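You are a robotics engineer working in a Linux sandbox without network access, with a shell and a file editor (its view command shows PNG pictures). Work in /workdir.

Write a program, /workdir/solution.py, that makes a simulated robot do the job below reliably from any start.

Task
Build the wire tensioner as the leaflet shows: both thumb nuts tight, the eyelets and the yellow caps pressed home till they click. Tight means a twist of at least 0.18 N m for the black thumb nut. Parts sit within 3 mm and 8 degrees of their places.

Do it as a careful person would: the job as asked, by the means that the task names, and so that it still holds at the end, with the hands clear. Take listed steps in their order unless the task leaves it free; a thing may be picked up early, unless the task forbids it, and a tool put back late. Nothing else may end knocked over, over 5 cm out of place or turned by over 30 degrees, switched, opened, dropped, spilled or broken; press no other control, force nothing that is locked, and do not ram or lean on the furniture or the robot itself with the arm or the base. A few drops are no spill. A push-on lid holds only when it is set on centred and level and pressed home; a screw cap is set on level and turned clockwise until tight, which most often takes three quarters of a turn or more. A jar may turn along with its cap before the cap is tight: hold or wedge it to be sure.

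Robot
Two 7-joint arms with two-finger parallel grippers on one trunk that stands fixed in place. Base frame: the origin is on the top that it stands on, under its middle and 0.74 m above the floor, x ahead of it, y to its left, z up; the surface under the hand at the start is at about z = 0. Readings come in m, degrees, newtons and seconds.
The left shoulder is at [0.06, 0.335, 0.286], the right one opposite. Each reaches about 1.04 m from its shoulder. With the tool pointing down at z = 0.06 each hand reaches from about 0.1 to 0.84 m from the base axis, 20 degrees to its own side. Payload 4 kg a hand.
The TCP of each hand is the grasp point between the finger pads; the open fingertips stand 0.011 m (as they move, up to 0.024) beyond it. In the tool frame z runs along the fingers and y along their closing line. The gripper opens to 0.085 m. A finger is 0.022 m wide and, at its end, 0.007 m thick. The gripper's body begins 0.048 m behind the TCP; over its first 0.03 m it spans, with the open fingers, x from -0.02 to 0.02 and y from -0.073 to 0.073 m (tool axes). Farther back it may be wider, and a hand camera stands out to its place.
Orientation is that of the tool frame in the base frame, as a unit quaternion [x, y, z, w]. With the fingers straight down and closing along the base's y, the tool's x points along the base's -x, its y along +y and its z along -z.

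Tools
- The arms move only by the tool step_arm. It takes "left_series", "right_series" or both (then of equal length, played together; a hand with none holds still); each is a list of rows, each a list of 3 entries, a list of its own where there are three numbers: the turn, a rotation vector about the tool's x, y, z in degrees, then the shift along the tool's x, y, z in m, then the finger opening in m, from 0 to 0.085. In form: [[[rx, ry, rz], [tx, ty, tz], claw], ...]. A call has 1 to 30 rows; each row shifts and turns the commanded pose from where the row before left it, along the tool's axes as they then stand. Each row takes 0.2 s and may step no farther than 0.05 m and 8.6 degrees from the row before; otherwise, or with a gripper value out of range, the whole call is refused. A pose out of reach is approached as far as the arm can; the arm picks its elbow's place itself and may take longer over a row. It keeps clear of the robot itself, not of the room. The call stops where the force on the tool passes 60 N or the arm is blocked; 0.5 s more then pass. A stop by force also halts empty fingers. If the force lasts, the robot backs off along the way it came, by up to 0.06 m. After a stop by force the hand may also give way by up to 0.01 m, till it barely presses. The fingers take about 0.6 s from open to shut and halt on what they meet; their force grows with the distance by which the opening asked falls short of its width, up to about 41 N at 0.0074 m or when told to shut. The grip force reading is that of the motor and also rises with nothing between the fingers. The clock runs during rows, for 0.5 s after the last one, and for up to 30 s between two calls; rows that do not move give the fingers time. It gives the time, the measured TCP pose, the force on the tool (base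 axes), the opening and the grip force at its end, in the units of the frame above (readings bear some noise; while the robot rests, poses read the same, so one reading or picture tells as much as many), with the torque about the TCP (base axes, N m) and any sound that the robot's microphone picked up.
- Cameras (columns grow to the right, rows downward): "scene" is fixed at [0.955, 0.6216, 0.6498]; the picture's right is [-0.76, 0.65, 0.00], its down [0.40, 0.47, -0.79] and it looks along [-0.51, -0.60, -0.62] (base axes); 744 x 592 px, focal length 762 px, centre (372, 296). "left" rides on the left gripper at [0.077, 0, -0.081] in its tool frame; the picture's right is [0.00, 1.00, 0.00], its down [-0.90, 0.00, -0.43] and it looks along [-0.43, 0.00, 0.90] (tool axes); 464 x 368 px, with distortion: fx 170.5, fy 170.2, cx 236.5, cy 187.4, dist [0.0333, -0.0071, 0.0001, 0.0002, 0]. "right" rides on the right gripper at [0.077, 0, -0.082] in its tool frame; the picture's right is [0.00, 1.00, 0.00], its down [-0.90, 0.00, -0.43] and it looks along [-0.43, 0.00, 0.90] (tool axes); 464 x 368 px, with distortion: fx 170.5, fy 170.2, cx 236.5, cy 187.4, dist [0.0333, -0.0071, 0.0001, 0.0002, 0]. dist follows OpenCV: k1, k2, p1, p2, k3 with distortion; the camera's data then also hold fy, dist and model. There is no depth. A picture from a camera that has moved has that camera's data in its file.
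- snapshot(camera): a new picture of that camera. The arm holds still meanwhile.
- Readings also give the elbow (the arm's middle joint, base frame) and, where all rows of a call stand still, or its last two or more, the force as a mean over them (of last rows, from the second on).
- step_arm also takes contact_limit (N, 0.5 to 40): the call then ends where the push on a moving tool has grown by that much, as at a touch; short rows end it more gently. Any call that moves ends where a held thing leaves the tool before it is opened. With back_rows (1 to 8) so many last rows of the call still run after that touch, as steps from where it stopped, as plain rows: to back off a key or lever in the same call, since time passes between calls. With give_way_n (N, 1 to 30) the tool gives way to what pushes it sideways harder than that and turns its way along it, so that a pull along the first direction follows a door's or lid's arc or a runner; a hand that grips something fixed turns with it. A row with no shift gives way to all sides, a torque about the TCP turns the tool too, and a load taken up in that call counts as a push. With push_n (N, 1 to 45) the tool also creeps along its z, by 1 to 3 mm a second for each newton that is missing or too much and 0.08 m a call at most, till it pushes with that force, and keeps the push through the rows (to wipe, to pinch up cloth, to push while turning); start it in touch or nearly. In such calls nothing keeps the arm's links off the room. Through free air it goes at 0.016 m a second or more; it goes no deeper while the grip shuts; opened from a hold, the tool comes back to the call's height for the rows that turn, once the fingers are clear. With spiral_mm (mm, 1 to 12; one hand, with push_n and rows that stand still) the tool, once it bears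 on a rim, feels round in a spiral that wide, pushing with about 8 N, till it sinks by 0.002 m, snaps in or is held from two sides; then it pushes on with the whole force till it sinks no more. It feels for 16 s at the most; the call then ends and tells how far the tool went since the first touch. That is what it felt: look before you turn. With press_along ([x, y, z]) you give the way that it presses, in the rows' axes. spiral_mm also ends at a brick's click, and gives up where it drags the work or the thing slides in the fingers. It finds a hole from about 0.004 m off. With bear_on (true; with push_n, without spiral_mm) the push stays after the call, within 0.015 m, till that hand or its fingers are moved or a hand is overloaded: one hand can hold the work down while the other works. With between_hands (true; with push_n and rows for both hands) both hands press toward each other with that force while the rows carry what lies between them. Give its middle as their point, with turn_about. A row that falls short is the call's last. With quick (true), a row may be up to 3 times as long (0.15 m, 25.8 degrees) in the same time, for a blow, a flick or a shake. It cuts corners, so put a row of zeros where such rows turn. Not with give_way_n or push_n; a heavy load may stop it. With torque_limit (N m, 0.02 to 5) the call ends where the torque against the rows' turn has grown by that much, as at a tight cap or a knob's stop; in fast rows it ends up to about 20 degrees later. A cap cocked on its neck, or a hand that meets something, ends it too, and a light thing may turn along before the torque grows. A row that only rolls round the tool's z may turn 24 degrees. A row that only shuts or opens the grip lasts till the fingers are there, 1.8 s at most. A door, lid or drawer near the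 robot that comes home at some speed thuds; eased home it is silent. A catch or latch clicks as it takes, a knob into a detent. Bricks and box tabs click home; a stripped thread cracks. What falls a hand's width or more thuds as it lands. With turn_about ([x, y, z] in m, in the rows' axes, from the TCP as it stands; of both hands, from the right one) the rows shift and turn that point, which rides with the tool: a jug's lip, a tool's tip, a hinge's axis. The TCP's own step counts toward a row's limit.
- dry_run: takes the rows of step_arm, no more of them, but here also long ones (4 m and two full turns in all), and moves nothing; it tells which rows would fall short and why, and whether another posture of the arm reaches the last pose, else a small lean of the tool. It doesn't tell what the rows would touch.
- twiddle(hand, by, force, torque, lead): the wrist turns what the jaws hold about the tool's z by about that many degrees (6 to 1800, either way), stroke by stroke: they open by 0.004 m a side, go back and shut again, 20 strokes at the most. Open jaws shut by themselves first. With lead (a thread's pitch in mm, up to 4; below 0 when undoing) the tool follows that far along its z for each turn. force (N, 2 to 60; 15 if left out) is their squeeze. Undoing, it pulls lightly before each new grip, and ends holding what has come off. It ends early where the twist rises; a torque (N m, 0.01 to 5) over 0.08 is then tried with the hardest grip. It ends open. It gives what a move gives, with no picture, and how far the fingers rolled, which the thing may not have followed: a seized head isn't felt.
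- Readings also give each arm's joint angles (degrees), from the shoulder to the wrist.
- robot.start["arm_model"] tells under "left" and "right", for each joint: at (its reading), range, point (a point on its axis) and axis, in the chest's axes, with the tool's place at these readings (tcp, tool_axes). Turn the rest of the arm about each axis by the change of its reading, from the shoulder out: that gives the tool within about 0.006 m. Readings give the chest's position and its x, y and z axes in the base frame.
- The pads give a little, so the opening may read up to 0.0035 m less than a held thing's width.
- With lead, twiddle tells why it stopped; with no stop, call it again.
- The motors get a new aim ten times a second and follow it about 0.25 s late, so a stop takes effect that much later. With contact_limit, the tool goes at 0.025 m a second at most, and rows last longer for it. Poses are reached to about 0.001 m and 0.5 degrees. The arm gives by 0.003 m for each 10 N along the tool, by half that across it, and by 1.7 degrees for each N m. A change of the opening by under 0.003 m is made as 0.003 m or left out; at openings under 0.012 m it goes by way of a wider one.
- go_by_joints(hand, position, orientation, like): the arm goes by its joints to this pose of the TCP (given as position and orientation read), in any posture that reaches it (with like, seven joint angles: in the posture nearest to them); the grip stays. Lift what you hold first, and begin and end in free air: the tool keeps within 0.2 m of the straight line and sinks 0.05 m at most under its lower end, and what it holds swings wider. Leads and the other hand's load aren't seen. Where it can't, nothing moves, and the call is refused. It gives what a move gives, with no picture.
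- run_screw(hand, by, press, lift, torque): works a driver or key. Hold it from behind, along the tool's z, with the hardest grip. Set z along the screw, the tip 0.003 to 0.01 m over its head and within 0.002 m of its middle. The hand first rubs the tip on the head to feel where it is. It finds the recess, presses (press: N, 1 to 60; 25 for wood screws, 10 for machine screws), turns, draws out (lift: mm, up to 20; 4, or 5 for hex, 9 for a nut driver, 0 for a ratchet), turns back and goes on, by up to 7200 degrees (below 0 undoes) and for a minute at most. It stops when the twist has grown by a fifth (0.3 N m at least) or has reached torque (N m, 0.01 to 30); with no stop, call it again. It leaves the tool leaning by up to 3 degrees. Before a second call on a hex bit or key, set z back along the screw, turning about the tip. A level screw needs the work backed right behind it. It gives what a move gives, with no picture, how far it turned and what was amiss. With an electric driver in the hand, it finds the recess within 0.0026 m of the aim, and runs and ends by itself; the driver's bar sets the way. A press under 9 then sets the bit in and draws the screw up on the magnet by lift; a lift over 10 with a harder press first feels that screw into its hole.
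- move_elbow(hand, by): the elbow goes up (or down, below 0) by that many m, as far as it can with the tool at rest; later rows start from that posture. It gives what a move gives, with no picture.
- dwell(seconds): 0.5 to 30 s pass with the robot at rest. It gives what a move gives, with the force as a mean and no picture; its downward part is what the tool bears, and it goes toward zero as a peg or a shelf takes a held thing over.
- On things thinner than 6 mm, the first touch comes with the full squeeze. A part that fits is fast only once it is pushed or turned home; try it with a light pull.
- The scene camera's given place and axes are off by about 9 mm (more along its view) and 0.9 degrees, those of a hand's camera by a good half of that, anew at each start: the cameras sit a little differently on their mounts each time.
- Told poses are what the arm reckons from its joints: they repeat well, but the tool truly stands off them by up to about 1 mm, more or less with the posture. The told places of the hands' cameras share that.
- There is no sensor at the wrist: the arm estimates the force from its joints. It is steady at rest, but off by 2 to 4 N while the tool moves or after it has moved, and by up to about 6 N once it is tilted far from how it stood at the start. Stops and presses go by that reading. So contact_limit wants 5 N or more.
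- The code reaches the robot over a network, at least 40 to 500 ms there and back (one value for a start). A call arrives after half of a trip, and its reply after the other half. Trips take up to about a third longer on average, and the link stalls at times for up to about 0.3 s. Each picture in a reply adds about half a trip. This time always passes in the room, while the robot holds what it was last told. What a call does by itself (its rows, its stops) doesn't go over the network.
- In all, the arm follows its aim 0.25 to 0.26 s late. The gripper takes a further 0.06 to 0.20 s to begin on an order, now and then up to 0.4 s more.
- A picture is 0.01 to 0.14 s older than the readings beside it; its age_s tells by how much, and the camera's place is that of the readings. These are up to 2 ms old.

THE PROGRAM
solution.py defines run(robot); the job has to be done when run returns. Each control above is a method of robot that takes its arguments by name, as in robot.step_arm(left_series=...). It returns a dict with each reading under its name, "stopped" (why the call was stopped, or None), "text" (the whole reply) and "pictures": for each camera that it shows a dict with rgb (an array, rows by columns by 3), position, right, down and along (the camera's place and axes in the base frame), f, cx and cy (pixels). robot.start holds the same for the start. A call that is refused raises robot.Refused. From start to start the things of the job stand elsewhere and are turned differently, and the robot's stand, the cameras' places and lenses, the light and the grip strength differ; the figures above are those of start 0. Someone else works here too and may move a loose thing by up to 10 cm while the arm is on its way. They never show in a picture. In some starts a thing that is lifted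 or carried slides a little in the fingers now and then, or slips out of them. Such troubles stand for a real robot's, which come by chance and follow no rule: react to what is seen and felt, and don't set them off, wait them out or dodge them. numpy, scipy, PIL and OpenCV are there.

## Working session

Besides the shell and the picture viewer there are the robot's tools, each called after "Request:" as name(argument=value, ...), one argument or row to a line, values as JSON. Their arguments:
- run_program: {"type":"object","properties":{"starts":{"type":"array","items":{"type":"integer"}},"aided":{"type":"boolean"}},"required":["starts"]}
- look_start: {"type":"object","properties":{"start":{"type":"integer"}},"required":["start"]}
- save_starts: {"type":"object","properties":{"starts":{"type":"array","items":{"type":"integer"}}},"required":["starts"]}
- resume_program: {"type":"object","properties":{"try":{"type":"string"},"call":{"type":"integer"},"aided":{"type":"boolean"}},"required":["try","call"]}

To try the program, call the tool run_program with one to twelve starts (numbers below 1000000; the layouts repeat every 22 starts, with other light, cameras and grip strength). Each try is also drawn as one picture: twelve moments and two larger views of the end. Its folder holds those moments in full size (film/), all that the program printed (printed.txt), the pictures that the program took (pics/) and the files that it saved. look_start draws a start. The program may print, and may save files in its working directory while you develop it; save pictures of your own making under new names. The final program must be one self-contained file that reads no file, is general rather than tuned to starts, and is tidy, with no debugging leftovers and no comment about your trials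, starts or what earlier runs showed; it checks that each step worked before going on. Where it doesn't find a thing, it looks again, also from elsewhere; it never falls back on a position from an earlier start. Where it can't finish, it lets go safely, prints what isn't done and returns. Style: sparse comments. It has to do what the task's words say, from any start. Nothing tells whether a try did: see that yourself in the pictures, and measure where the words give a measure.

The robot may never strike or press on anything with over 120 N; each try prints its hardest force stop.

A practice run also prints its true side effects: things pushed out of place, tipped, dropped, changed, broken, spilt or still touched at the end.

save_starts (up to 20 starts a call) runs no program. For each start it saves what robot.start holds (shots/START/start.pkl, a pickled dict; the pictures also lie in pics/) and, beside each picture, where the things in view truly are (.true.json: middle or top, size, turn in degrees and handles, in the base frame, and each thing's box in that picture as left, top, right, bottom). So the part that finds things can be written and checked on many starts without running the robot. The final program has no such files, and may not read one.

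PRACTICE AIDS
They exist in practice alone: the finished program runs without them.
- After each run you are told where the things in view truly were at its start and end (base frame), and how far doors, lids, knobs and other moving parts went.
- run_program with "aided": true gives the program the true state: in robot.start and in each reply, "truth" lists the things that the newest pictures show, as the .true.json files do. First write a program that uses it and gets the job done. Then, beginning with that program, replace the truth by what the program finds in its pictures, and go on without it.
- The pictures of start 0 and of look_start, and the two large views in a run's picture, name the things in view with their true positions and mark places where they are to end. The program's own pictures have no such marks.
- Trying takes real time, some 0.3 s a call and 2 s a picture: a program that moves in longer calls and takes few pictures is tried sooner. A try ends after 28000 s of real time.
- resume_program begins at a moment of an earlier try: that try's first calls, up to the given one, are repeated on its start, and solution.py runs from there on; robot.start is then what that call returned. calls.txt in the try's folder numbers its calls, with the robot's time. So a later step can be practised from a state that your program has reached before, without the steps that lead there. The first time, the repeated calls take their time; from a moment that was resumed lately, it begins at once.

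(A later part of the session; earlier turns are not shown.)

View /workdir/v/sheet0.png

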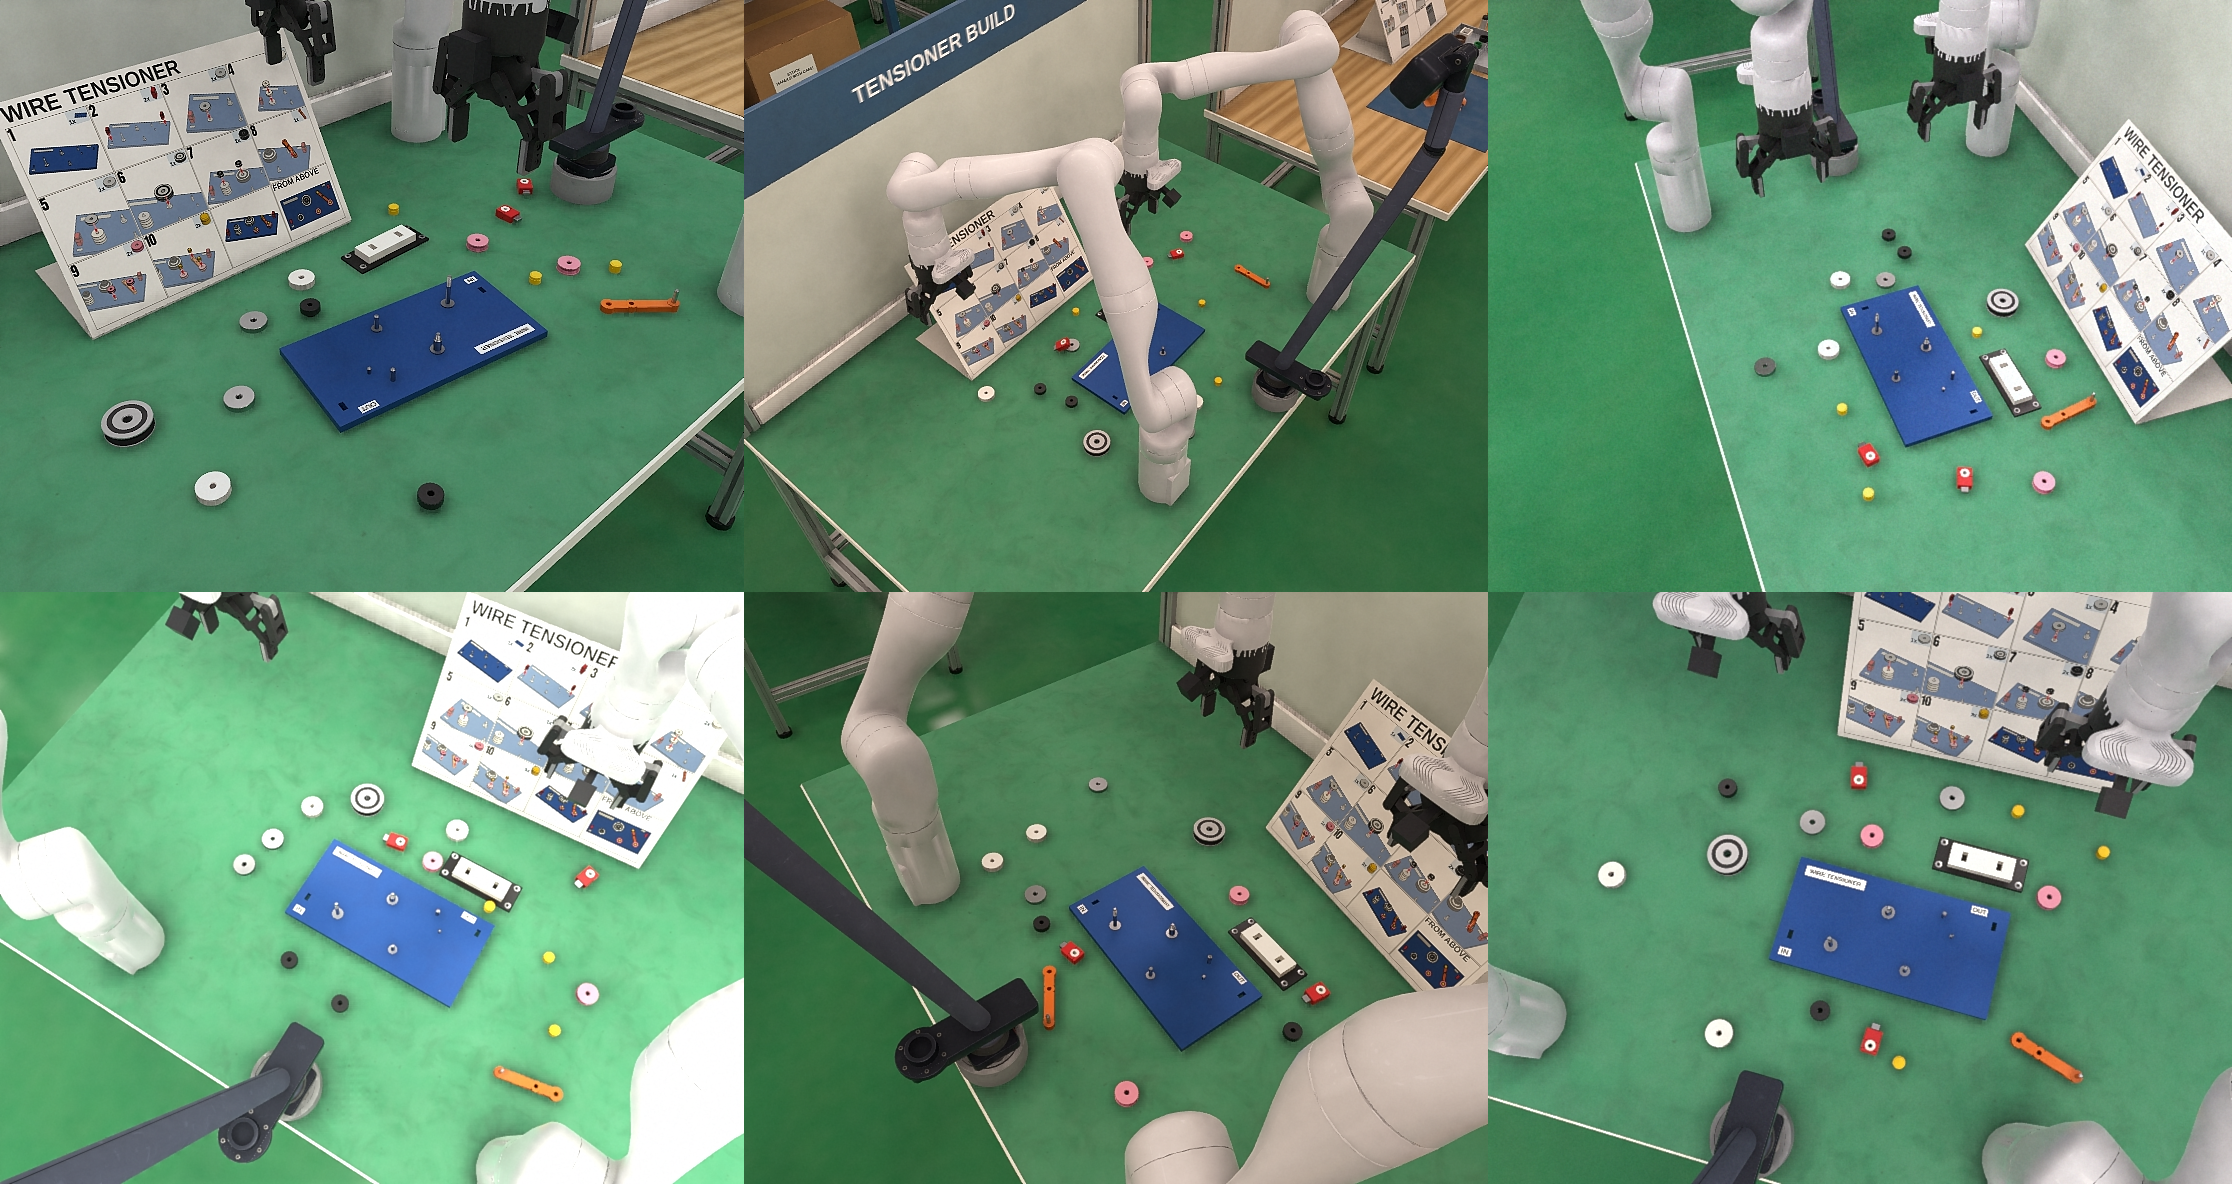

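View /workdir/v/sheet1.png

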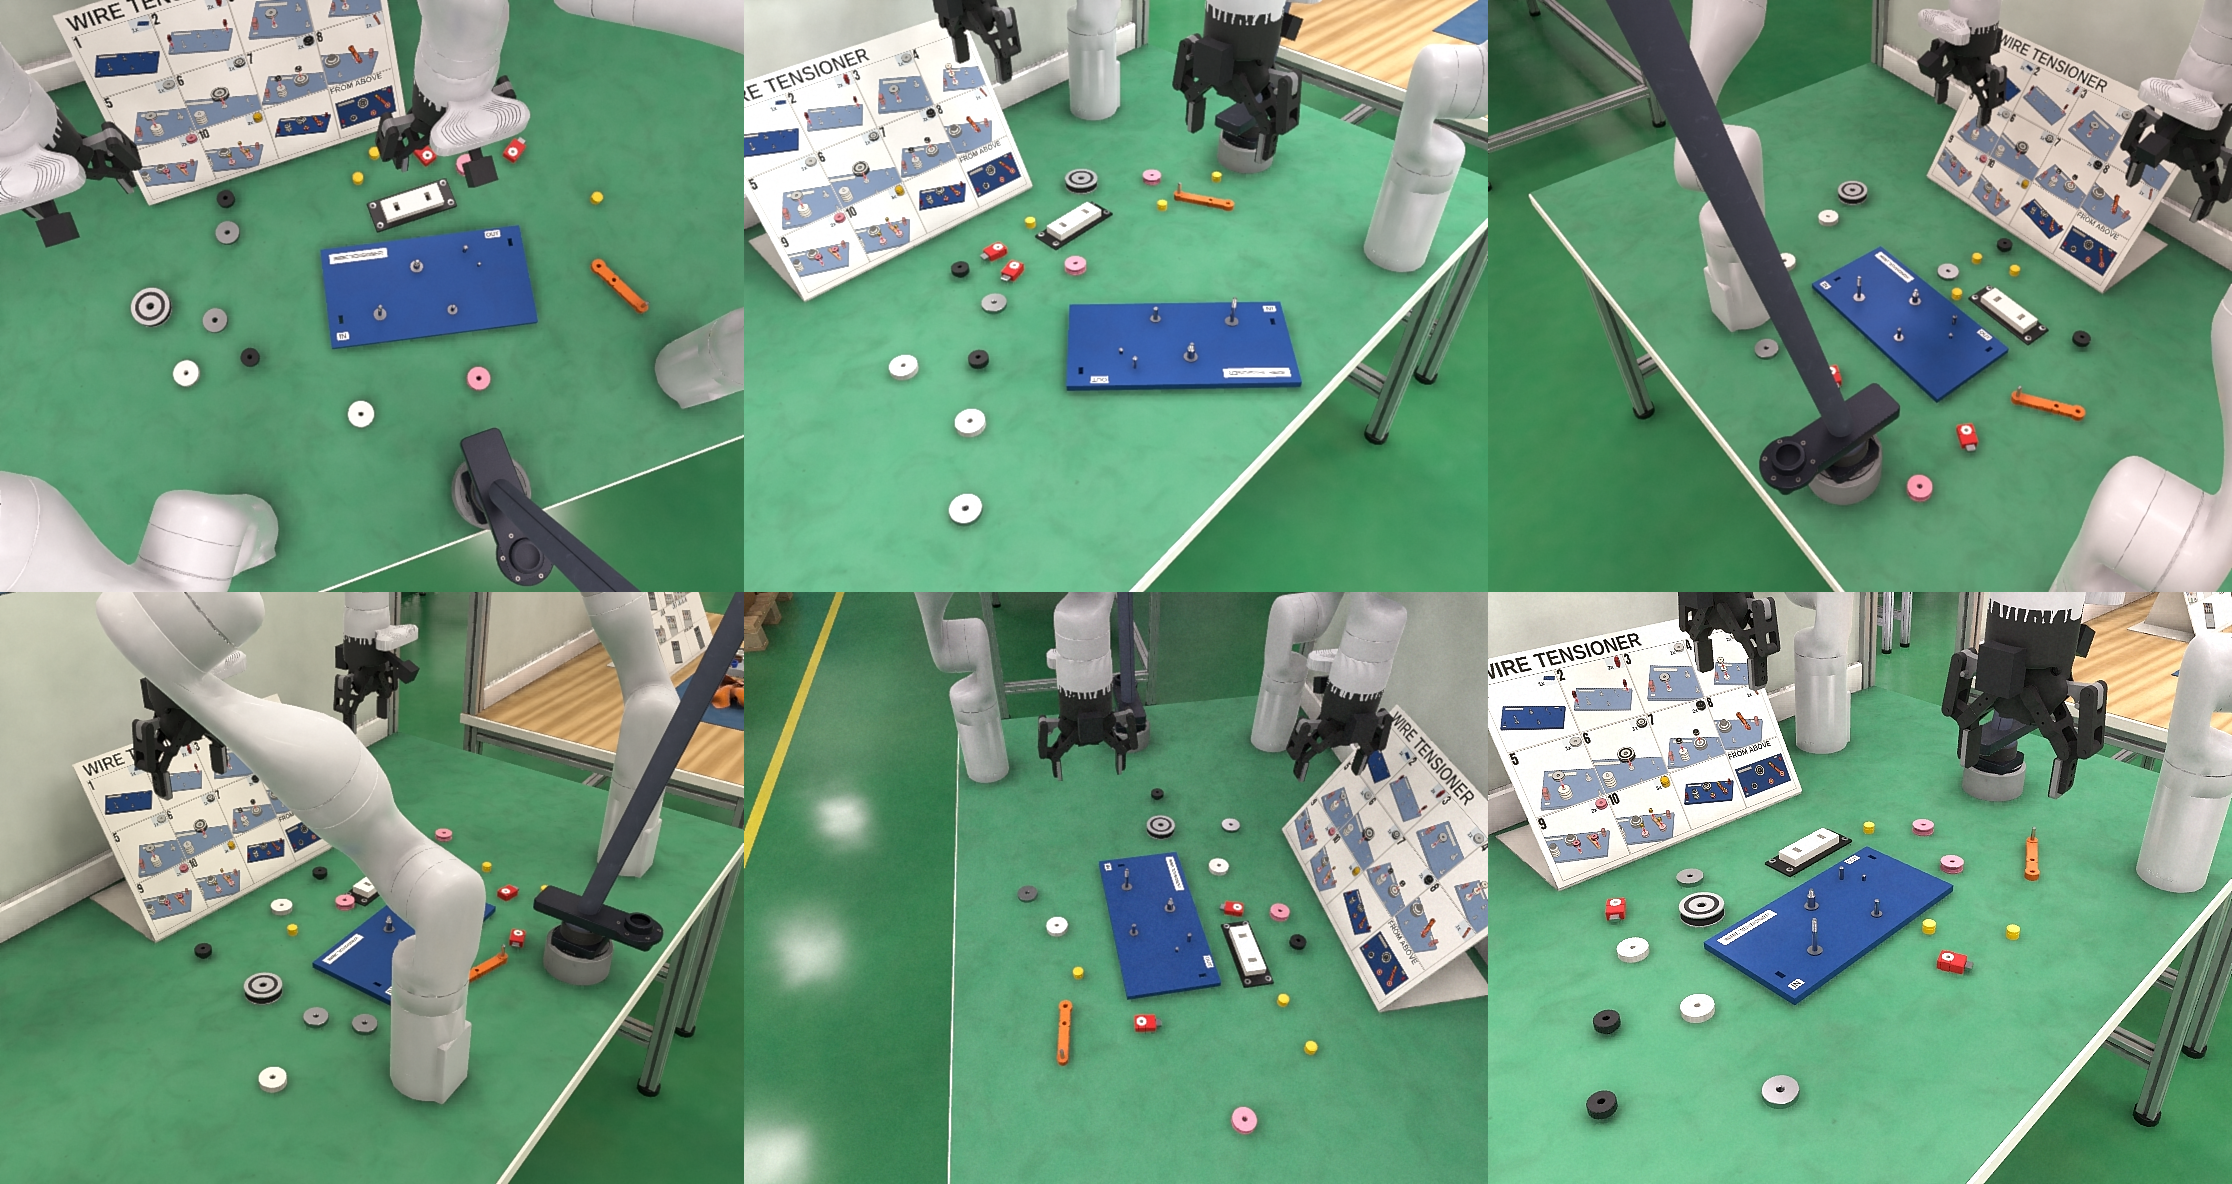

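View /workdir/v/sheet2.png

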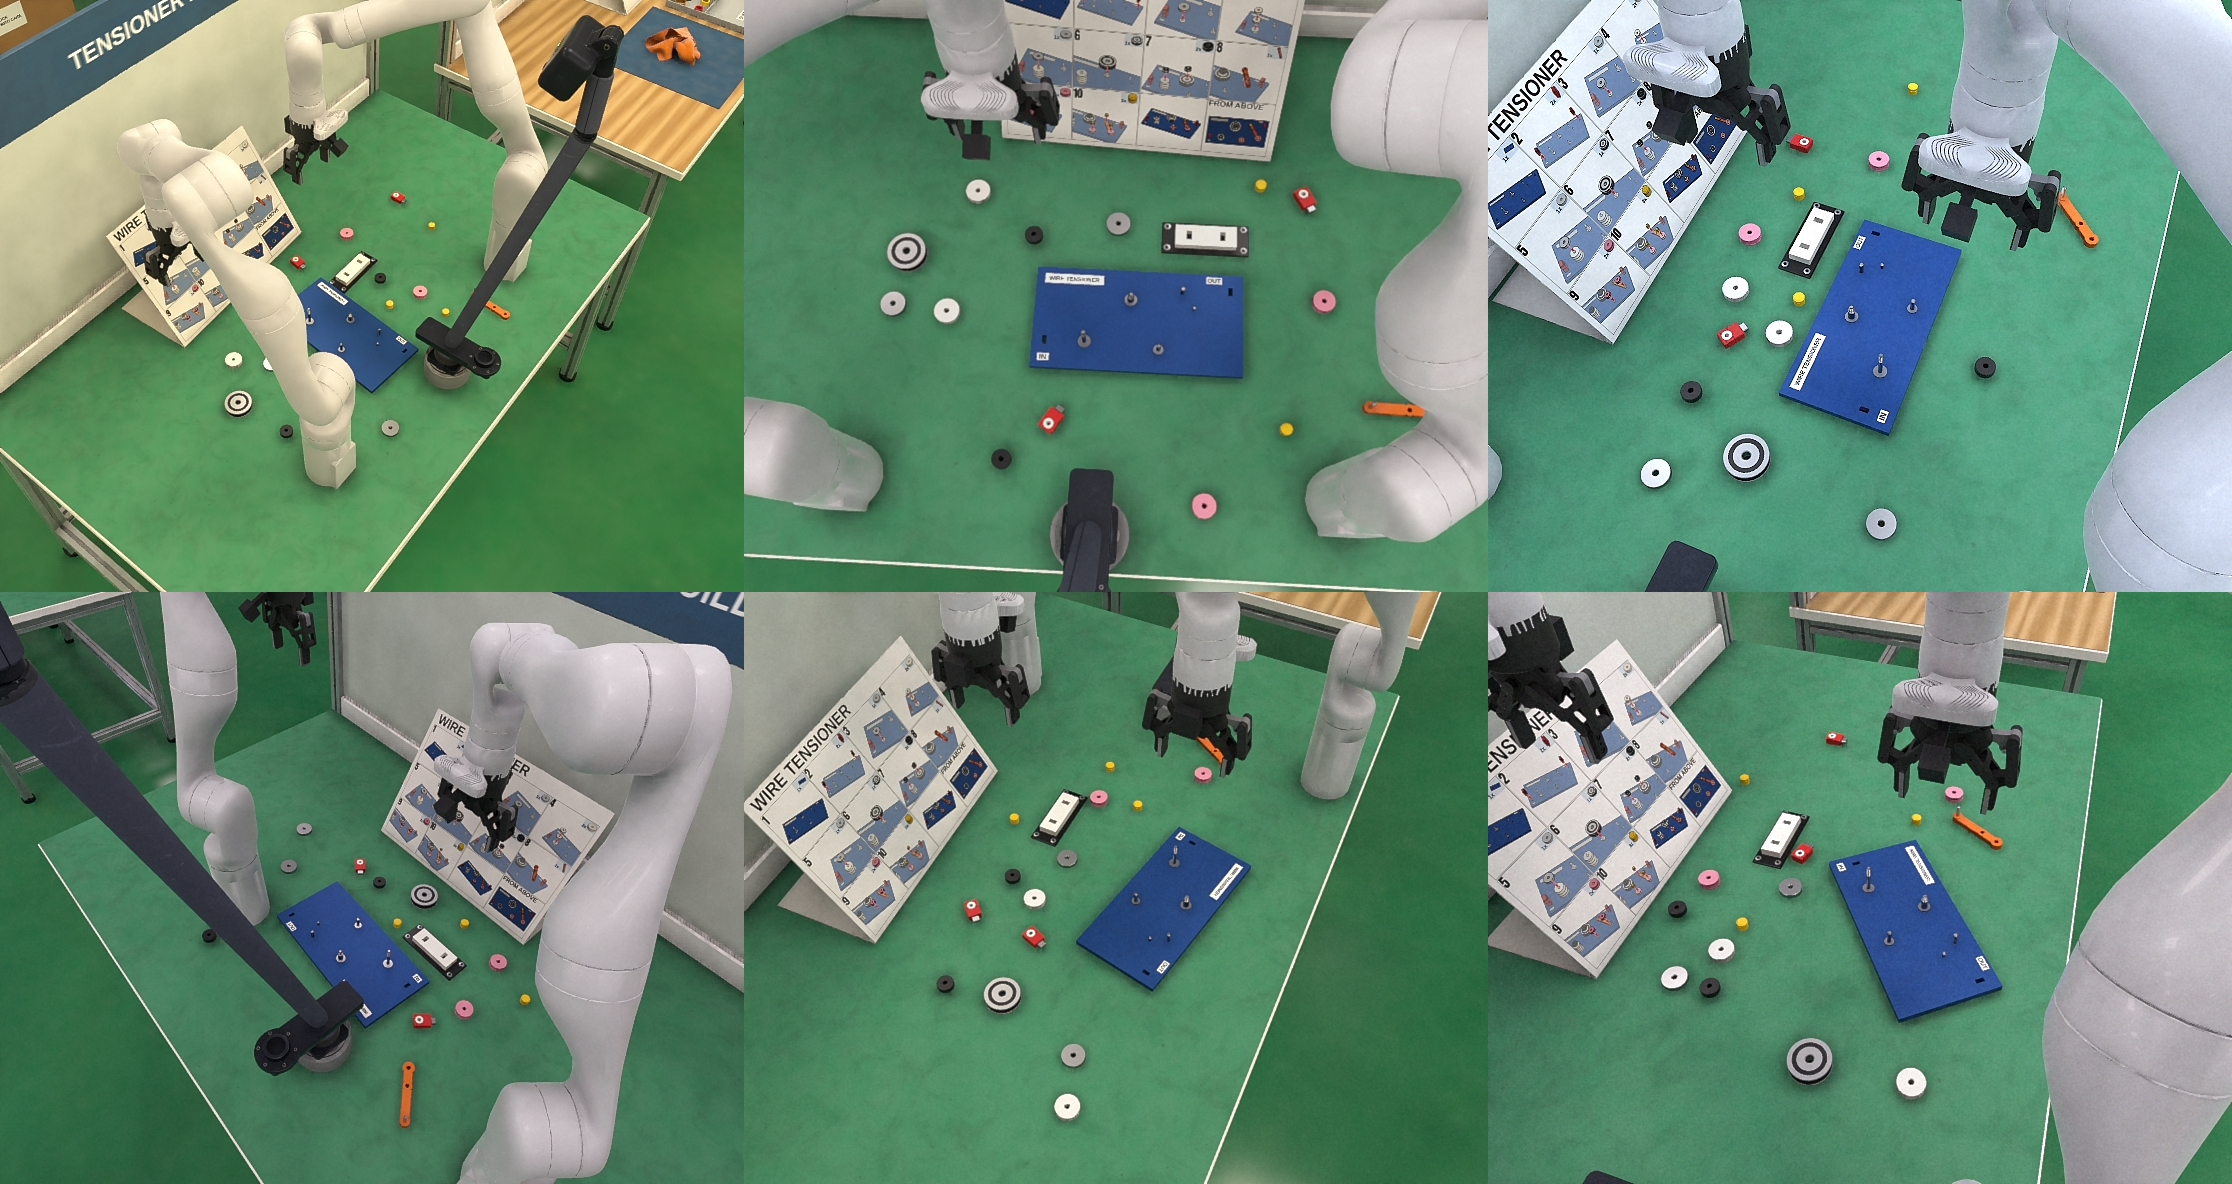

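View /workdir/v/sheet3.png

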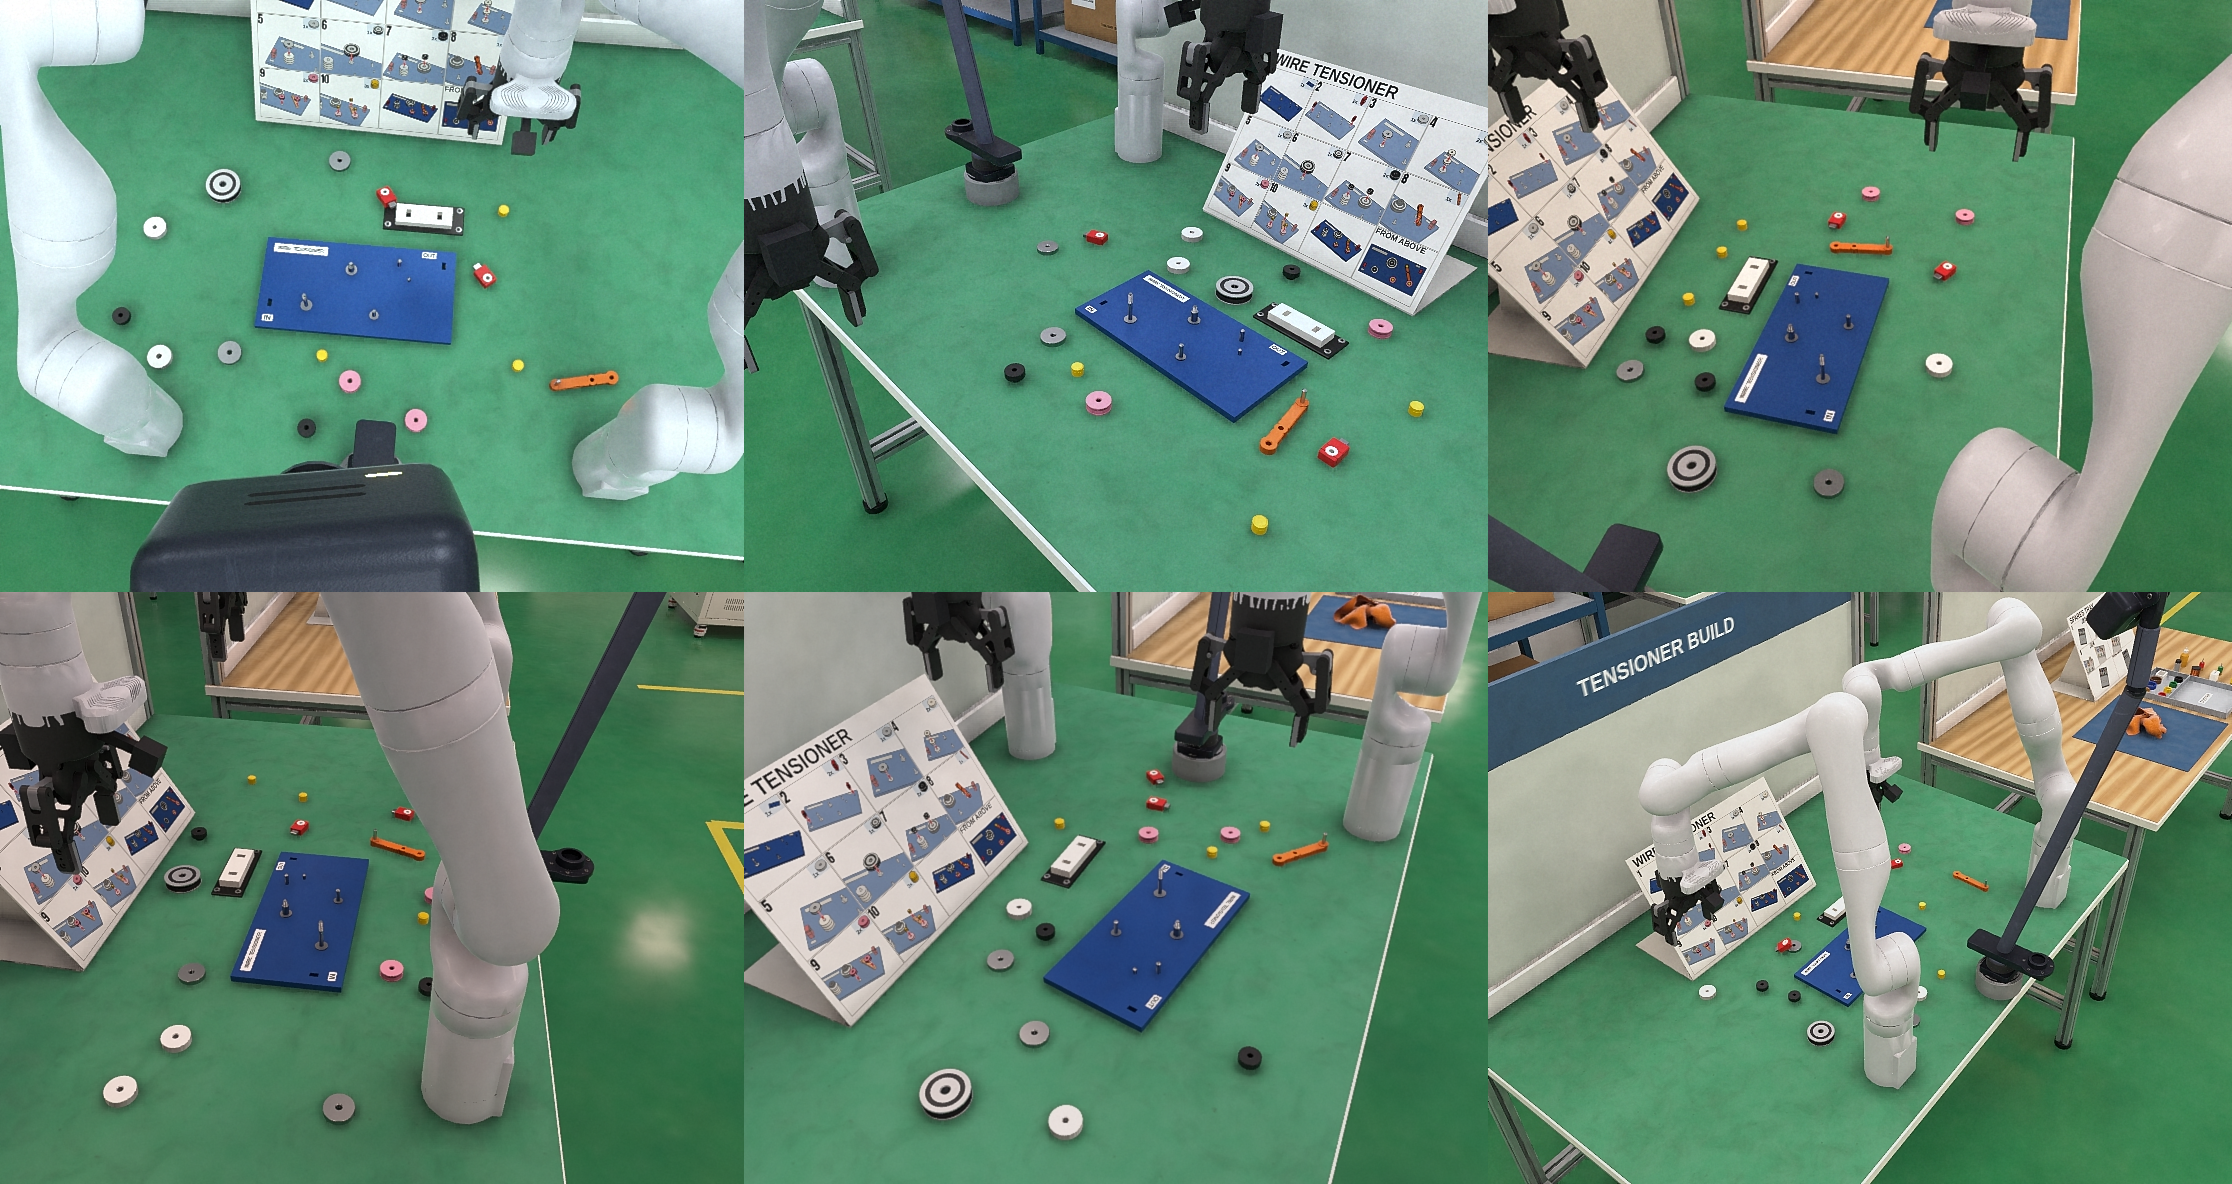

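```bash
cd /workdir; cat > tr.py <<'E'
import json,glob,pickle,numpy as np
def truth(s):
    out=[]
    for c in ['scene','left','right']:
        for t in json.load(open(f'shots/{s}/pics/000_{c}.true.json'))['things']:
            if not any(o['name']==t['name'] and np.allclose(o['centre'],t['centre'],atol=2e-3) for o in out): out.append(t)
    return out
if __name__=='__main__':
    for s in range(22):
        T=truth(s); st=pickle.load(open(f'shots/{s}/start.pkl','rb'))
        print(s,len(T),'L',st['left_position'],st['left_orientation'],'R',st['right_position'],st['right_orientation'])
        print('   ','; '.join(f"{t['name'].split()[-1]} {t['centre'][0]:.2f},{t['centre'][1]:.2f}"+(f" y{t['yaw']:.0f}" if t['name'].split()[-1] in('plate','eyelet','arm') else '')+(f" t{t['tilt']}" if t['tilt'] not in (0,90) else '') for t in T))
E
python3 tr.py; python3 -c "
import tr
S=set()
for s in range(40):
    for t in tr.truth(s): S.add((t['name'],tuple(t['size']),t['tilt'],tuple(t['foot_top_z']),tuple(sorted(t))))
for x in sorted(S): print(x[:4], x[4] if len(x[4])!=7 else '')
"; python3 -c "import matplotlib; print(matplotlib.__version__)"; python3 -c "import cv2,scipy,numpy; print(cv2.__version__,scipy.__version__,numpy.__version__)"
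```

```text
0 16 L [0.4308, 0.163, 0.2892] [0.0, 1.0, 0.0, 0.001] R [0.421, -0.1845, 0.2654] [0.0, 1.0, 0.0, 0.0]
    plate 0.47,0.10 y-9; disc 0.68,0.04; pad 0.49,-0.10; pad 0.77,0.13; disc 0.59,-0.07; wheel 0.80,-0.01; arm 0.19,0.24 y140; pulley 0.25,0.00; pulley 0.19,0.12; nut 0.61,0.28; nut 0.53,-0.04; cap 0.14,0.17; cap 0.25,0.11; cap 0.28,-0.15; eyelet 0.07,-0.06 y48; eyelet 0.15,-0.02 y91
1 16 L [0.5376, 0.4158, 0.2733] [0.001, 1.0, -0.001, 0.001] R [0.3765, 0.0018, 0.3011] [0.001, 1.0, 0.001, 0.0]
    plate 0.29,0.10 y-90; disc 0.43,0.18; pad 0.12,0.13; pad 0.49,0.40; disc 0.09,0.20; wheel 0.22,0.34; arm 0.23,-0.27 y177; pulley 0.44,-0.28; pulley 0.47,-0.14; nut 0.33,0.30; nut 0.40,0.32; cap 0.28,-0.12; cap 0.49,0.09; cap 0.11,0.05; eyelet 0.45,0.20 y45 t60; eyelet 0.43,-0.21 y58
2 16 L [0.369, 0.0731, 0.3278] [-0.001, 1.0, 0.0, 0.001] R [0.4121, -0.2049, 0.3354] [0.0, 1.0, 0.001, 0.001]
    plate 0.55,-0.06 y0; disc 0.36,-0.03; pad 0.33,-0.11; pad 0.48,-0.18; disc 0.47,-0.29; wheel 0.49,0.14; arm 0.73,0.14 y96; pulley 0.63,0.17; pulley 0.83,0.04; nut 0.31,0.03; nut 0.26,0.02; cap 0.60,-0.20; cap 0.53,0.07; cap 0.76,-0.21; eyelet 0.69,-0.19 y-171; eyelet 0.79,-0.07 y-25
3 16 L [0.44, 0.3201, 0.3185] [-0.001, 1.0, -0.001, 0.001] R [0.5186, -0.1627, 0.2431] [0.001, 1.0, 0.0, 0.0]
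    plate 0.29,0.00 y-90; disc 0.32,0.24; pad 0.40,0.21; pad 0.49,-0.02; disc 0.26,0.26; wheel 0.46,0.14; arm 0.18,-0.30 y99; pulley 0.42,-0.01; pulley 0.34,-0.32; nut 0.14,-0.00; nut 0.16,0.10; cap 0.37,-0.25; cap 0.40,-0.13; cap 0.27,-0.30; eyelet 0.42,0.06 y99; eyelet 0.52,-0.24 y160
4 16 L [0.5208, 0.1545, 0.2399] [0.001, 1.0, 0.0, 0.0] R [0.4981, -0.2176, 0.2983] [0.001, 1.0, 0.0, 0.001]
    plate 0.29,0.00 y-90; disc 0.42,0.36; pad 0.16,0.31; pad 0.26,0.32; disc 0.19,0.21; wheel 0.51,0.15; arm 0.11,0.03 y-121; pulley 0.12,-0.16; pulley 0.47,0.01; nut 0.17,0.14; nut 0.37,-0.22; cap 0.28,-0.31; cap 0.40,-0.27; eyelet 0.18,0.08 y102; eyelet 0.44,-0.19 y174; leaflet 0.68,-0.12
5 16 L [0.5225, 0.149, 0.2413] [0.001, 1.0, 0.0, 0.0] R [0.4728, -0.2685, 0.2651] [0.001, 1.0, 0.0, 0.0]
    plate 0.29,-0.10 y-90; disc 0.42,0.05; pad 0.28,0.30; pad 0.11,0.08; disc 0.52,-0.13; wheel 0.34,0.15; arm 0.19,-0.34 y-107; pulley 0.43,-0.04; pulley 0.41,-0.30; nut 0.17,-0.04; nut 0.44,0.18; cap 0.49,-0.36; cap 0.14,-0.15; cap 0.52,-0.23; eyelet 0.51,0.01 y15; eyelet 0.16,-0.11 y-1
6 16 L [0.4275, 0.3359, 0.3335] [-0.001, 1.0, 0.0, 0.001] R [0.3732, -0.0443, 0.2923] [0.0, 1.0, 0.0, 0.0]
    plate 0.30,-0.02 y-102; disc 0.35,0.29; pad 0.15,0.13; pad 0.29,0.35; disc 0.48,0.23; wheel 0.40,0.37; arm 0.21,-0.29 y-156; pulley 0.15,-0.04; pulley 0.46,-0.15; nut 0.53,0.22; nut 0.28,0.25; cap 0.50,0.02; cap 0.53,-0.02; cap 0.35,-0.31; eyelet 0.46,-0.23 y-56; eyelet 0.51,-0.09 y20
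7 16 L [0.4003, 0.2261, 0.3099] [0.0, 1.0, 0.0, 0.0] R [0.4237, -0.179, 0.2695] [0.0, 1.0, 0.0, 0.0]
    plate 0.45,0.22 y-45; disc 0.56,-0.03; pad 0.72,0.12; pad 0.72,-0.02; disc 0.80,0.20; wheel 0.27,-0.15; arm 0.16,0.03 y-65; pulley 0.43,-0.00; pulley 0.17,-0.08; nut 0.65,0.04; nut 0.56,-0.12; cap 0.09,0.01; cap 0.22,-0.01; cap 0.40,-0.13; eyelet 0.49,-0.12 y-4; eyelet 0.51,-0.06 y17
8 16 L [0.4652, 0.2806, 0.2384] [0.002, 1.0, 0.001, 0.001] R [0.4522, -0.0825, 0.2894] [0.0, 1.0, 0.001, 0.001]
    plate 0.24,0.15 y-90; disc 0.04,0.23; pad 0.17,0.38; pad 0.30,0.42; disc 0.37,0.18; wheel 0.38,0.45; arm 0.29,-0.10 y123; pulley 0.28,-0.24; pulley 0.06,-0.09; nut 0.49,0.17; nut 0.42,-0.06; cap 0.46,0.11; cap 0.43,0.18; cap 0.34,0.14; eyelet 0.08,0.12 y-114; eyelet 0.16,-0.07 y-120
9 16 L [0.4029, 0.3661, 0.3432] [-0.001, 1.0, -0.001, 0.002] R [0.455, -0.068, 0.2694] [0.0, 1.0, 0.0, 0.0]
    plate 0.24,0.10 y-90; disc 0.18,0.30; pad 0.47,0.16; pad 0.21,0.46; disc 0.24,0.34; wheel 0.34,0.34; arm 0.11,0.10 y-105; pulley 0.38,-0.21; pulley 0.39,0.09; nut 0.48,0.33; nut 0.48,0.04; cap 0.41,0.20; cap 0.25,-0.16; eyelet 0.10,0.01 y110; eyelet 0.18,-0.11 y-103; leaflet 0.64,0.13
10 16 L [0.4954, 0.2226, 0.2445] [0.0, 1.0, 0.0, 0.0] R [0.4363, -0.143, 0.2505] [-0.004, 1.0, -0.001, 0.001]
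    plate 0.55,-0.06 y0; disc 0.45,-0.27; pad 0.54,-0.22; pad 0.45,0.09; disc 0.34,0.15; wheel 0.32,0.01; arm 0.74,-0.23 y-9; pulley 0.57,0.16; pulley 0.91,-0.01; nut 0.64,0.17; nut 0.22,0.02; cap 0.83,0.12; cap 0.64,-0.20; cap 0.74,0.11; eyelet 0.55,0.08 y-111; eyelet 0.75,-0.11 y83
11 16 L [0.4648, 0.2816, 0.2858] [0.001, 1.0, 0.0, 0.0] R [0.4439, -0.1187, 0.278] [-0.001, 1.0, -0.001, 0.001]
    plate 0.45,0.06 y180; disc 0.51,-0.15; pad 0.68,0.06; pad 0.66,-0.08; disc 0.70,0.21; wheel 0.55,-0.08; arm 0.16,0.17 y-150; pulley 0.25,0.09; pulley 0.19,0.00; nut 0.75,0.01; nut 0.82,0.10; cap 0.25,-0.06; cap 0.33,0.24; cap 0.39,0.16; eyelet 0.43,0.22 y111; eyelet 0.63,-0.16 y51
12 16 L [0.4759, 0.2626, 0.2443] [0.001, 1.0, 0.002, 0.002] R [0.4481, -0.103, 0.2575] [0.001, 1.0, 0.0, 0.0]
    plate 0.23,0.06 y174; disc 0.01,0.19; pad 0.38,0.26; disc 0.31,0.22; wheel 0.29,0.34; arm 0.02,-0.20 y-3; pulley 0.17,-0.14; pulley 0.41,-0.18; nut 0.17,0.33; nut 0.26,-0.11; cap 0.09,-0.12; cap 0.27,-0.33; cap 0.20,-0.07; eyelet 0.39,-0.36 y180; eyelet 0.45,-0.04 y171; leaflet 0.59,0.10
13 16 L [0.4417, 0.1285, 0.266] [0.001, 1.0, 0.0, 0.0] R [0.5258, -0.3471, 0.2628] [-0.001, 1.0, 0.0, 0.001]
    plate 0.29,-0.05 y-90; disc 0.45,-0.01; pad 0.30,0.23; pad 0.49,0.20; disc 0.30,0.30; wheel 0.38,0.29; arm 0.19,-0.42 y89; pulley 0.34,-0.32; pulley 0.04,-0.15; nut 0.09,0.13; nut 0.42,0.11; cap 0.52,-0.23; cap 0.15,-0.26; eyelet 0.50,-0.30 y-151; eyelet 0.15,0.06 y-32; leaflet 0.67,-0.04
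14 16 L [0.4435, 0.1219, 0.2861] [0.0, 1.0, 0.0, 0.0] R [0.4306, -0.1617, 0.2908] [-0.001, 1.0, -0.001, 0.001]
    plate 0.45,-0.06 y0; disc 0.15,0.11; pad 0.38,0.06; pad 0.42,0.14; disc 0.19,-0.16; wheel 0.21,0.02; arm 0.72,-0.27 y44; pulley 0.52,0.17; pulley 0.72,0.04; nut 0.26,0.12; nut 0.43,-0.21; cap 0.61,0.13; cap 0.44,0.05; cap 0.89,0.05; eyelet 0.71,0.17 y87; eyelet 0.36,0.11 y-32
15 15 L [0.3878, 0.5725, 0.3482] [0.0, 1.0, 0.0, 0.0] R [0.3734, 0.0467, 0.243] [0.0, 1.0, 0.0, 0.0]
    plate 0.16,0.12 y86; disc 0.19,0.37; disc 0.29,0.44; wheel 0.36,0.11; arm 0.05,-0.16 y-138; pulley 0.35,-0.10; pulley 0.23,-0.12; nut -0.04,0.32; nut 0.31,0.20; cap 0.37,0.01; cap 0.33,-0.18; cap 0.27,0.10; eyelet 0.16,-0.09 y-40; eyelet 0.31,0.26 y-128; leaflet 0.52,0.11
16 16 L [0.4225, 0.1818, 0.3221] [0.0, 1.0, 0.0, 0.0] R [0.4364, -0.1459, 0.298] [-0.001, 1.0, 0.0, 0.0]
    plate 0.45,0.17 y-11; disc 0.76,0.16; pad 0.84,0.18; pad 0.54,-0.03; disc 0.44,-0.02; wheel 0.72,0.01; arm 0.07,0.11 y-122; pulley 0.29,-0.03; pulley 0.15,0.12; nut 0.52,-0.09; nut 0.74,-0.08; cap 0.40,-0.15; cap 0.27,0.04; cap 0.20,-0.05; eyelet 0.60,-0.11 y47; eyelet 0.61,0.01 y71
17 16 L [0.4096, 0.2092, 0.3253] [0.0, 1.0, 0.0, 0.001] R [0.5041, -0.2029, 0.2823] [0.0, 1.0, 0.0, 0.0]
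    plate 0.54,-0.17 y-143; disc 0.55,0.02; pad 0.40,0.07; pad 0.29,-0.24; disc 0.34,0.11; wheel 0.28,-0.11; arm 0.76,-0.23 y60; pulley 0.52,0.15; pulley 0.84,-0.17; nut 0.45,0.17; nut 0.34,0.06; cap 0.76,0.20; cap 0.46,0.06; cap 0.75,-0.12; eyelet 0.62,0.03 y-14; eyelet 0.93,0.08 y-90
18 16 L [0.5313, 0.4055, 0.3058] [0.001, 1.0, 0.0, 0.0] R [0.4374, -0.1417, 0.2565] [0.0, 1.0, 0.0, 0.0]
    plate 0.29,0.05 y-90; disc 0.52,0.10; pad 0.37,0.39; pad 0.16,0.34; disc 0.18,0.23; wheel 0.46,0.29; arm 0.18,-0.30 y103; pulley 0.10,-0.06; pulley 0.15,0.05; nut 0.22,0.41; nut 0.07,0.10; cap 0.18,0.09; cap 0.20,-0.20; cap 0.45,-0.17; eyelet 0.46,0.02 y0 t101; eyelet 0.34,-0.14 y40
19 16 L [0.5432, -0.0022, 0.3137] [0.0, 1.0, 0.0, 0.0] R [0.5196, -0.5239, 0.2476] [0.0, 1.0, -0.001, 0.0]
    plate 0.55,-0.06 y0; disc 0.23,-0.05; pad 0.42,0.07; pad 0.37,0.16; disc 0.42,-0.19; wheel 0.52,0.08; arm 0.75,-0.09 y99; pulley 0.57,-0.23; pulley 0.72,0.16; nut 0.56,0.18; nut 0.45,-0.28; cap 0.50,-0.21; cap 0.84,0.05; cap 0.81,-0.23; eyelet 0.81,-0.08 y91; eyelet 0.26,0.03 y-159
20 16 L [0.4023, 0.2227, 0.3391] [0.0, 1.0, 0.0, -0.001] R [0.4857, -0.2454, 0.3214] [0.001, 1.0, 0.0, 0.001]
    plate 0.45,-0.06 y0; disc 0.23,-0.14; pad 0.44,-0.23; pad 0.41,0.10; disc 0.33,0.17; wheel 0.21,0.02; arm 0.67,-0.07 y-80; pulley 0.80,-0.22; pulley 0.83,-0.04; nut 0.33,0.06; nut 0.40,0.17; cap 0.60,0.15; cap 0.68,0.15; cap 0.48,0.15; eyelet 0.64,-0.21 y153; eyelet 0.73,-0.01 y173
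21 16 L [0.4726, 0.2684, 0.2643] [0.0, 1.0, 0.0, 0.0] R [0.4374, -0.1411, 0.3424] [0.0, 1.0, 0.0, 0.0]
    plate 0.29,0.05 y-90; disc 0.20,0.38; pad 0.41,0.31; pad 0.44,0.39; disc 0.42,0.20; wheel 0.51,-0.01; arm 0.18,-0.15 y-21; pulley 0.16,0.15; pulley 0.11,-0.02; nut 0.11,0.18; nut 0.52,-0.14; cap 0.37,-0.30; cap 0.12,0.04; cap 0.49,-0.35; eyelet 0.36,-0.18 y75; eyelet 0.18,-0.27 y-19
('black thumb nut', (0.026, 0.026, 0.016), 0, (0.0, 0.016)) 
('leaflet', (0.42, 0.193, 0.265), 0, (0.0, 0.265)) 
('orange dancer arm', (0.103, 0.02, 0.032), 0, (0.0, 0.032)) 
('pink guide pulley', (0.032, 0.032, 0.012), 0, (0.0, 0.012)) 
('pink guide pulley', (0.032, 0.032, 0.012), 0, (0.0, 0.012)) ('centre', 'foot_top_z', 'name', 'size', 'tilt', 'yaw')
('red wire eyelet', (0.013, 0.022, 0.04), 60, (-0.004, 0.027)) 
('red wire eyelet', (0.013, 0.022, 0.04), 90, (0.0, 0.013)) 
('red wire eyelet', (0.013, 0.022, 0.04), 90, (0.0, 0.013)) ('centre', 'foot_top_z', 'name', 'size', 'tilt', 'yaw')
('red wire eyelet', (0.013, 0.022, 0.04), 101, (0.0, 0.023)) 
('steel pressure disc', (0.036, 0.036, 0.008), 0, (0.0, 0.008)) 
('tension wheel', (0.056, 0.056, 0.016), 0, (0.0, 0.016)) 
('tensioner plate', (0.3, 0.15, 0.058), 0, (0.0, 0.059)) 
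('white wiper pad', (0.036, 0.036, 0.01), 0, (0.0, 0.01)) 
('yellow retaining cap', (0.016, 0.016, 0.014), 0, (0.0, 0.014)) 
('yellow retaining cap', (0.016, 0.016, 0.014), 0, (0.0, 0.014)) ('centre', 'foot_top_z', 'name', 'size', 'tilt', 'yaw')
4.12.0 1.16.1 2.3.5Traceback (most recent call last):
  File "<string>", line 1, in <module>
    import matplotlib; print(matplotlib.__version__)
    ^^^^^^^^^^^^^^^^^
ModuleNotFoundError: No module named 'matplotlib'
```

Request:
look_start(
  start=11,
)

```text
time: 0.0
left_position: [0.4648, 0.2816, 0.2858]
left_orientation: [0.001, 1.0, 0.0, 0.0]
left_ft_force: [0.0, 0.0, 0.0]
left_wrist_torque: [0.0, 0.0, 0.0]
left_opening: 0.0851
left_grasp_force: 0.1
left_joint angles: [-41.0, 39.1, -84.5, 91.5, 39.1, 85.4, 134.4]
left_elbow: [0.2491, 0.5089, 0.6172]
right_position: [0.4439, -0.1187, 0.278]
right_orientation: [-0.001, 1.0, -0.001, 0.001]
right_ft_force: [0.0, 0.0, 0.0]
right_wrist_torque: [0.0, 0.0, 0.0]
right_opening: 0.0851
right_grasp_force: 0.0
right_joint angles: [4.2, 23.3, -36.0, 87.5, 14.1, 73.9, 138.2]
right_elbow: [0.2232, -0.3248, 0.6738]
chest position: [0.0, 0.0001, 0.2858]
chest axes: [[1.0, 0.0, 0.0], [0.0, 1.0, 0.0], [0.0, 0.0, 1.0]]
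pictures: runs/003_start11/pics/000_scene.png, runs/003_start11/pics/000_right.png, runs/003_start11/pics/000_left.png
```

View /workdir/runs/003_start11/pics/000_scene.png

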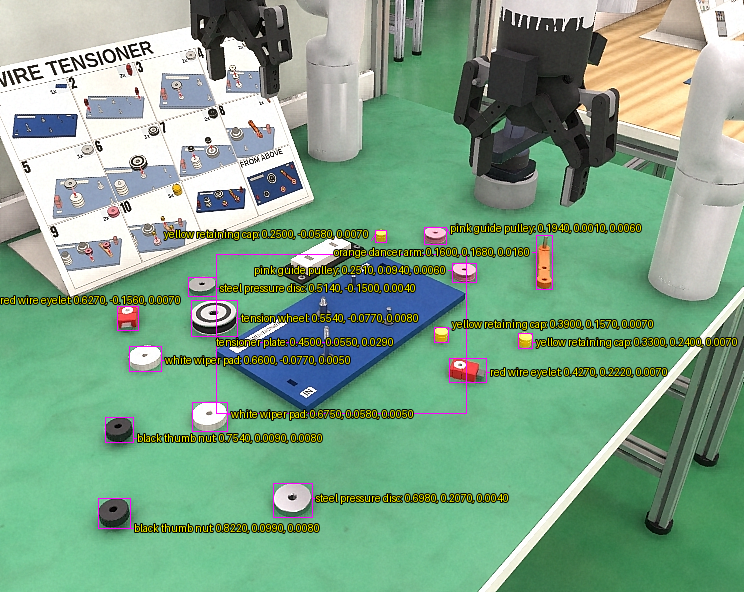

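```bash
cd /workdir; python3 -c "
import tr,json
for s in (4,9,12,13,15):
    for t in tr.truth(s):
        if t['name']=='leaflet': print(s,t)
from PIL import Image
a=Image.open('shots/11/pics/000_scene.png').crop((0,30,330,310)).resize((1650,1400),Image.LANCZOS); a.save('v/a.png')
"
```

```text
4 {'name': 'leaflet', 'centre': [0.68, -0.116, 0.133], 'size': [0.42, 0.193, 0.265], 'yaw': -96.0, 'tilt': 0, 'foot_top_z': [0.0, 0.265], 'box': [522, 87, 744, 400]}
9 {'name': 'leaflet', 'centre': [0.637, 0.133, 0.133], 'size': [0.42, 0.193, 0.265], 'yaw': -95.0, 'tilt': 0, 'foot_top_z': [0.0, 0.265], 'box': [72, 102, 333, 351]}
12 {'name': 'leaflet', 'centre': [0.594, 0.097, 0.133], 'size': [0.42, 0.193, 0.265], 'yaw': -87.0, 'tilt': 0, 'foot_top_z': [0.0, 0.265], 'box': [106, 126, 301, 348]}
13 {'name': 'leaflet', 'centre': [0.673, -0.039, 0.133], 'size': [0.42, 0.193, 0.265], 'yaw': -93.0, 'tilt': 0, 'foot_top_z': [0.0, 0.265], 'box': [258, 0, 561, 161]}
15 {'name': 'leaflet', 'centre': [0.52, 0.11, 0.133], 'size': [0.42, 0.193, 0.265], 'yaw': -90.0, 'tilt': 0, 'foot_top_z': [0.0, 0.265], 'box': [381, 116, 615, 353]}
```

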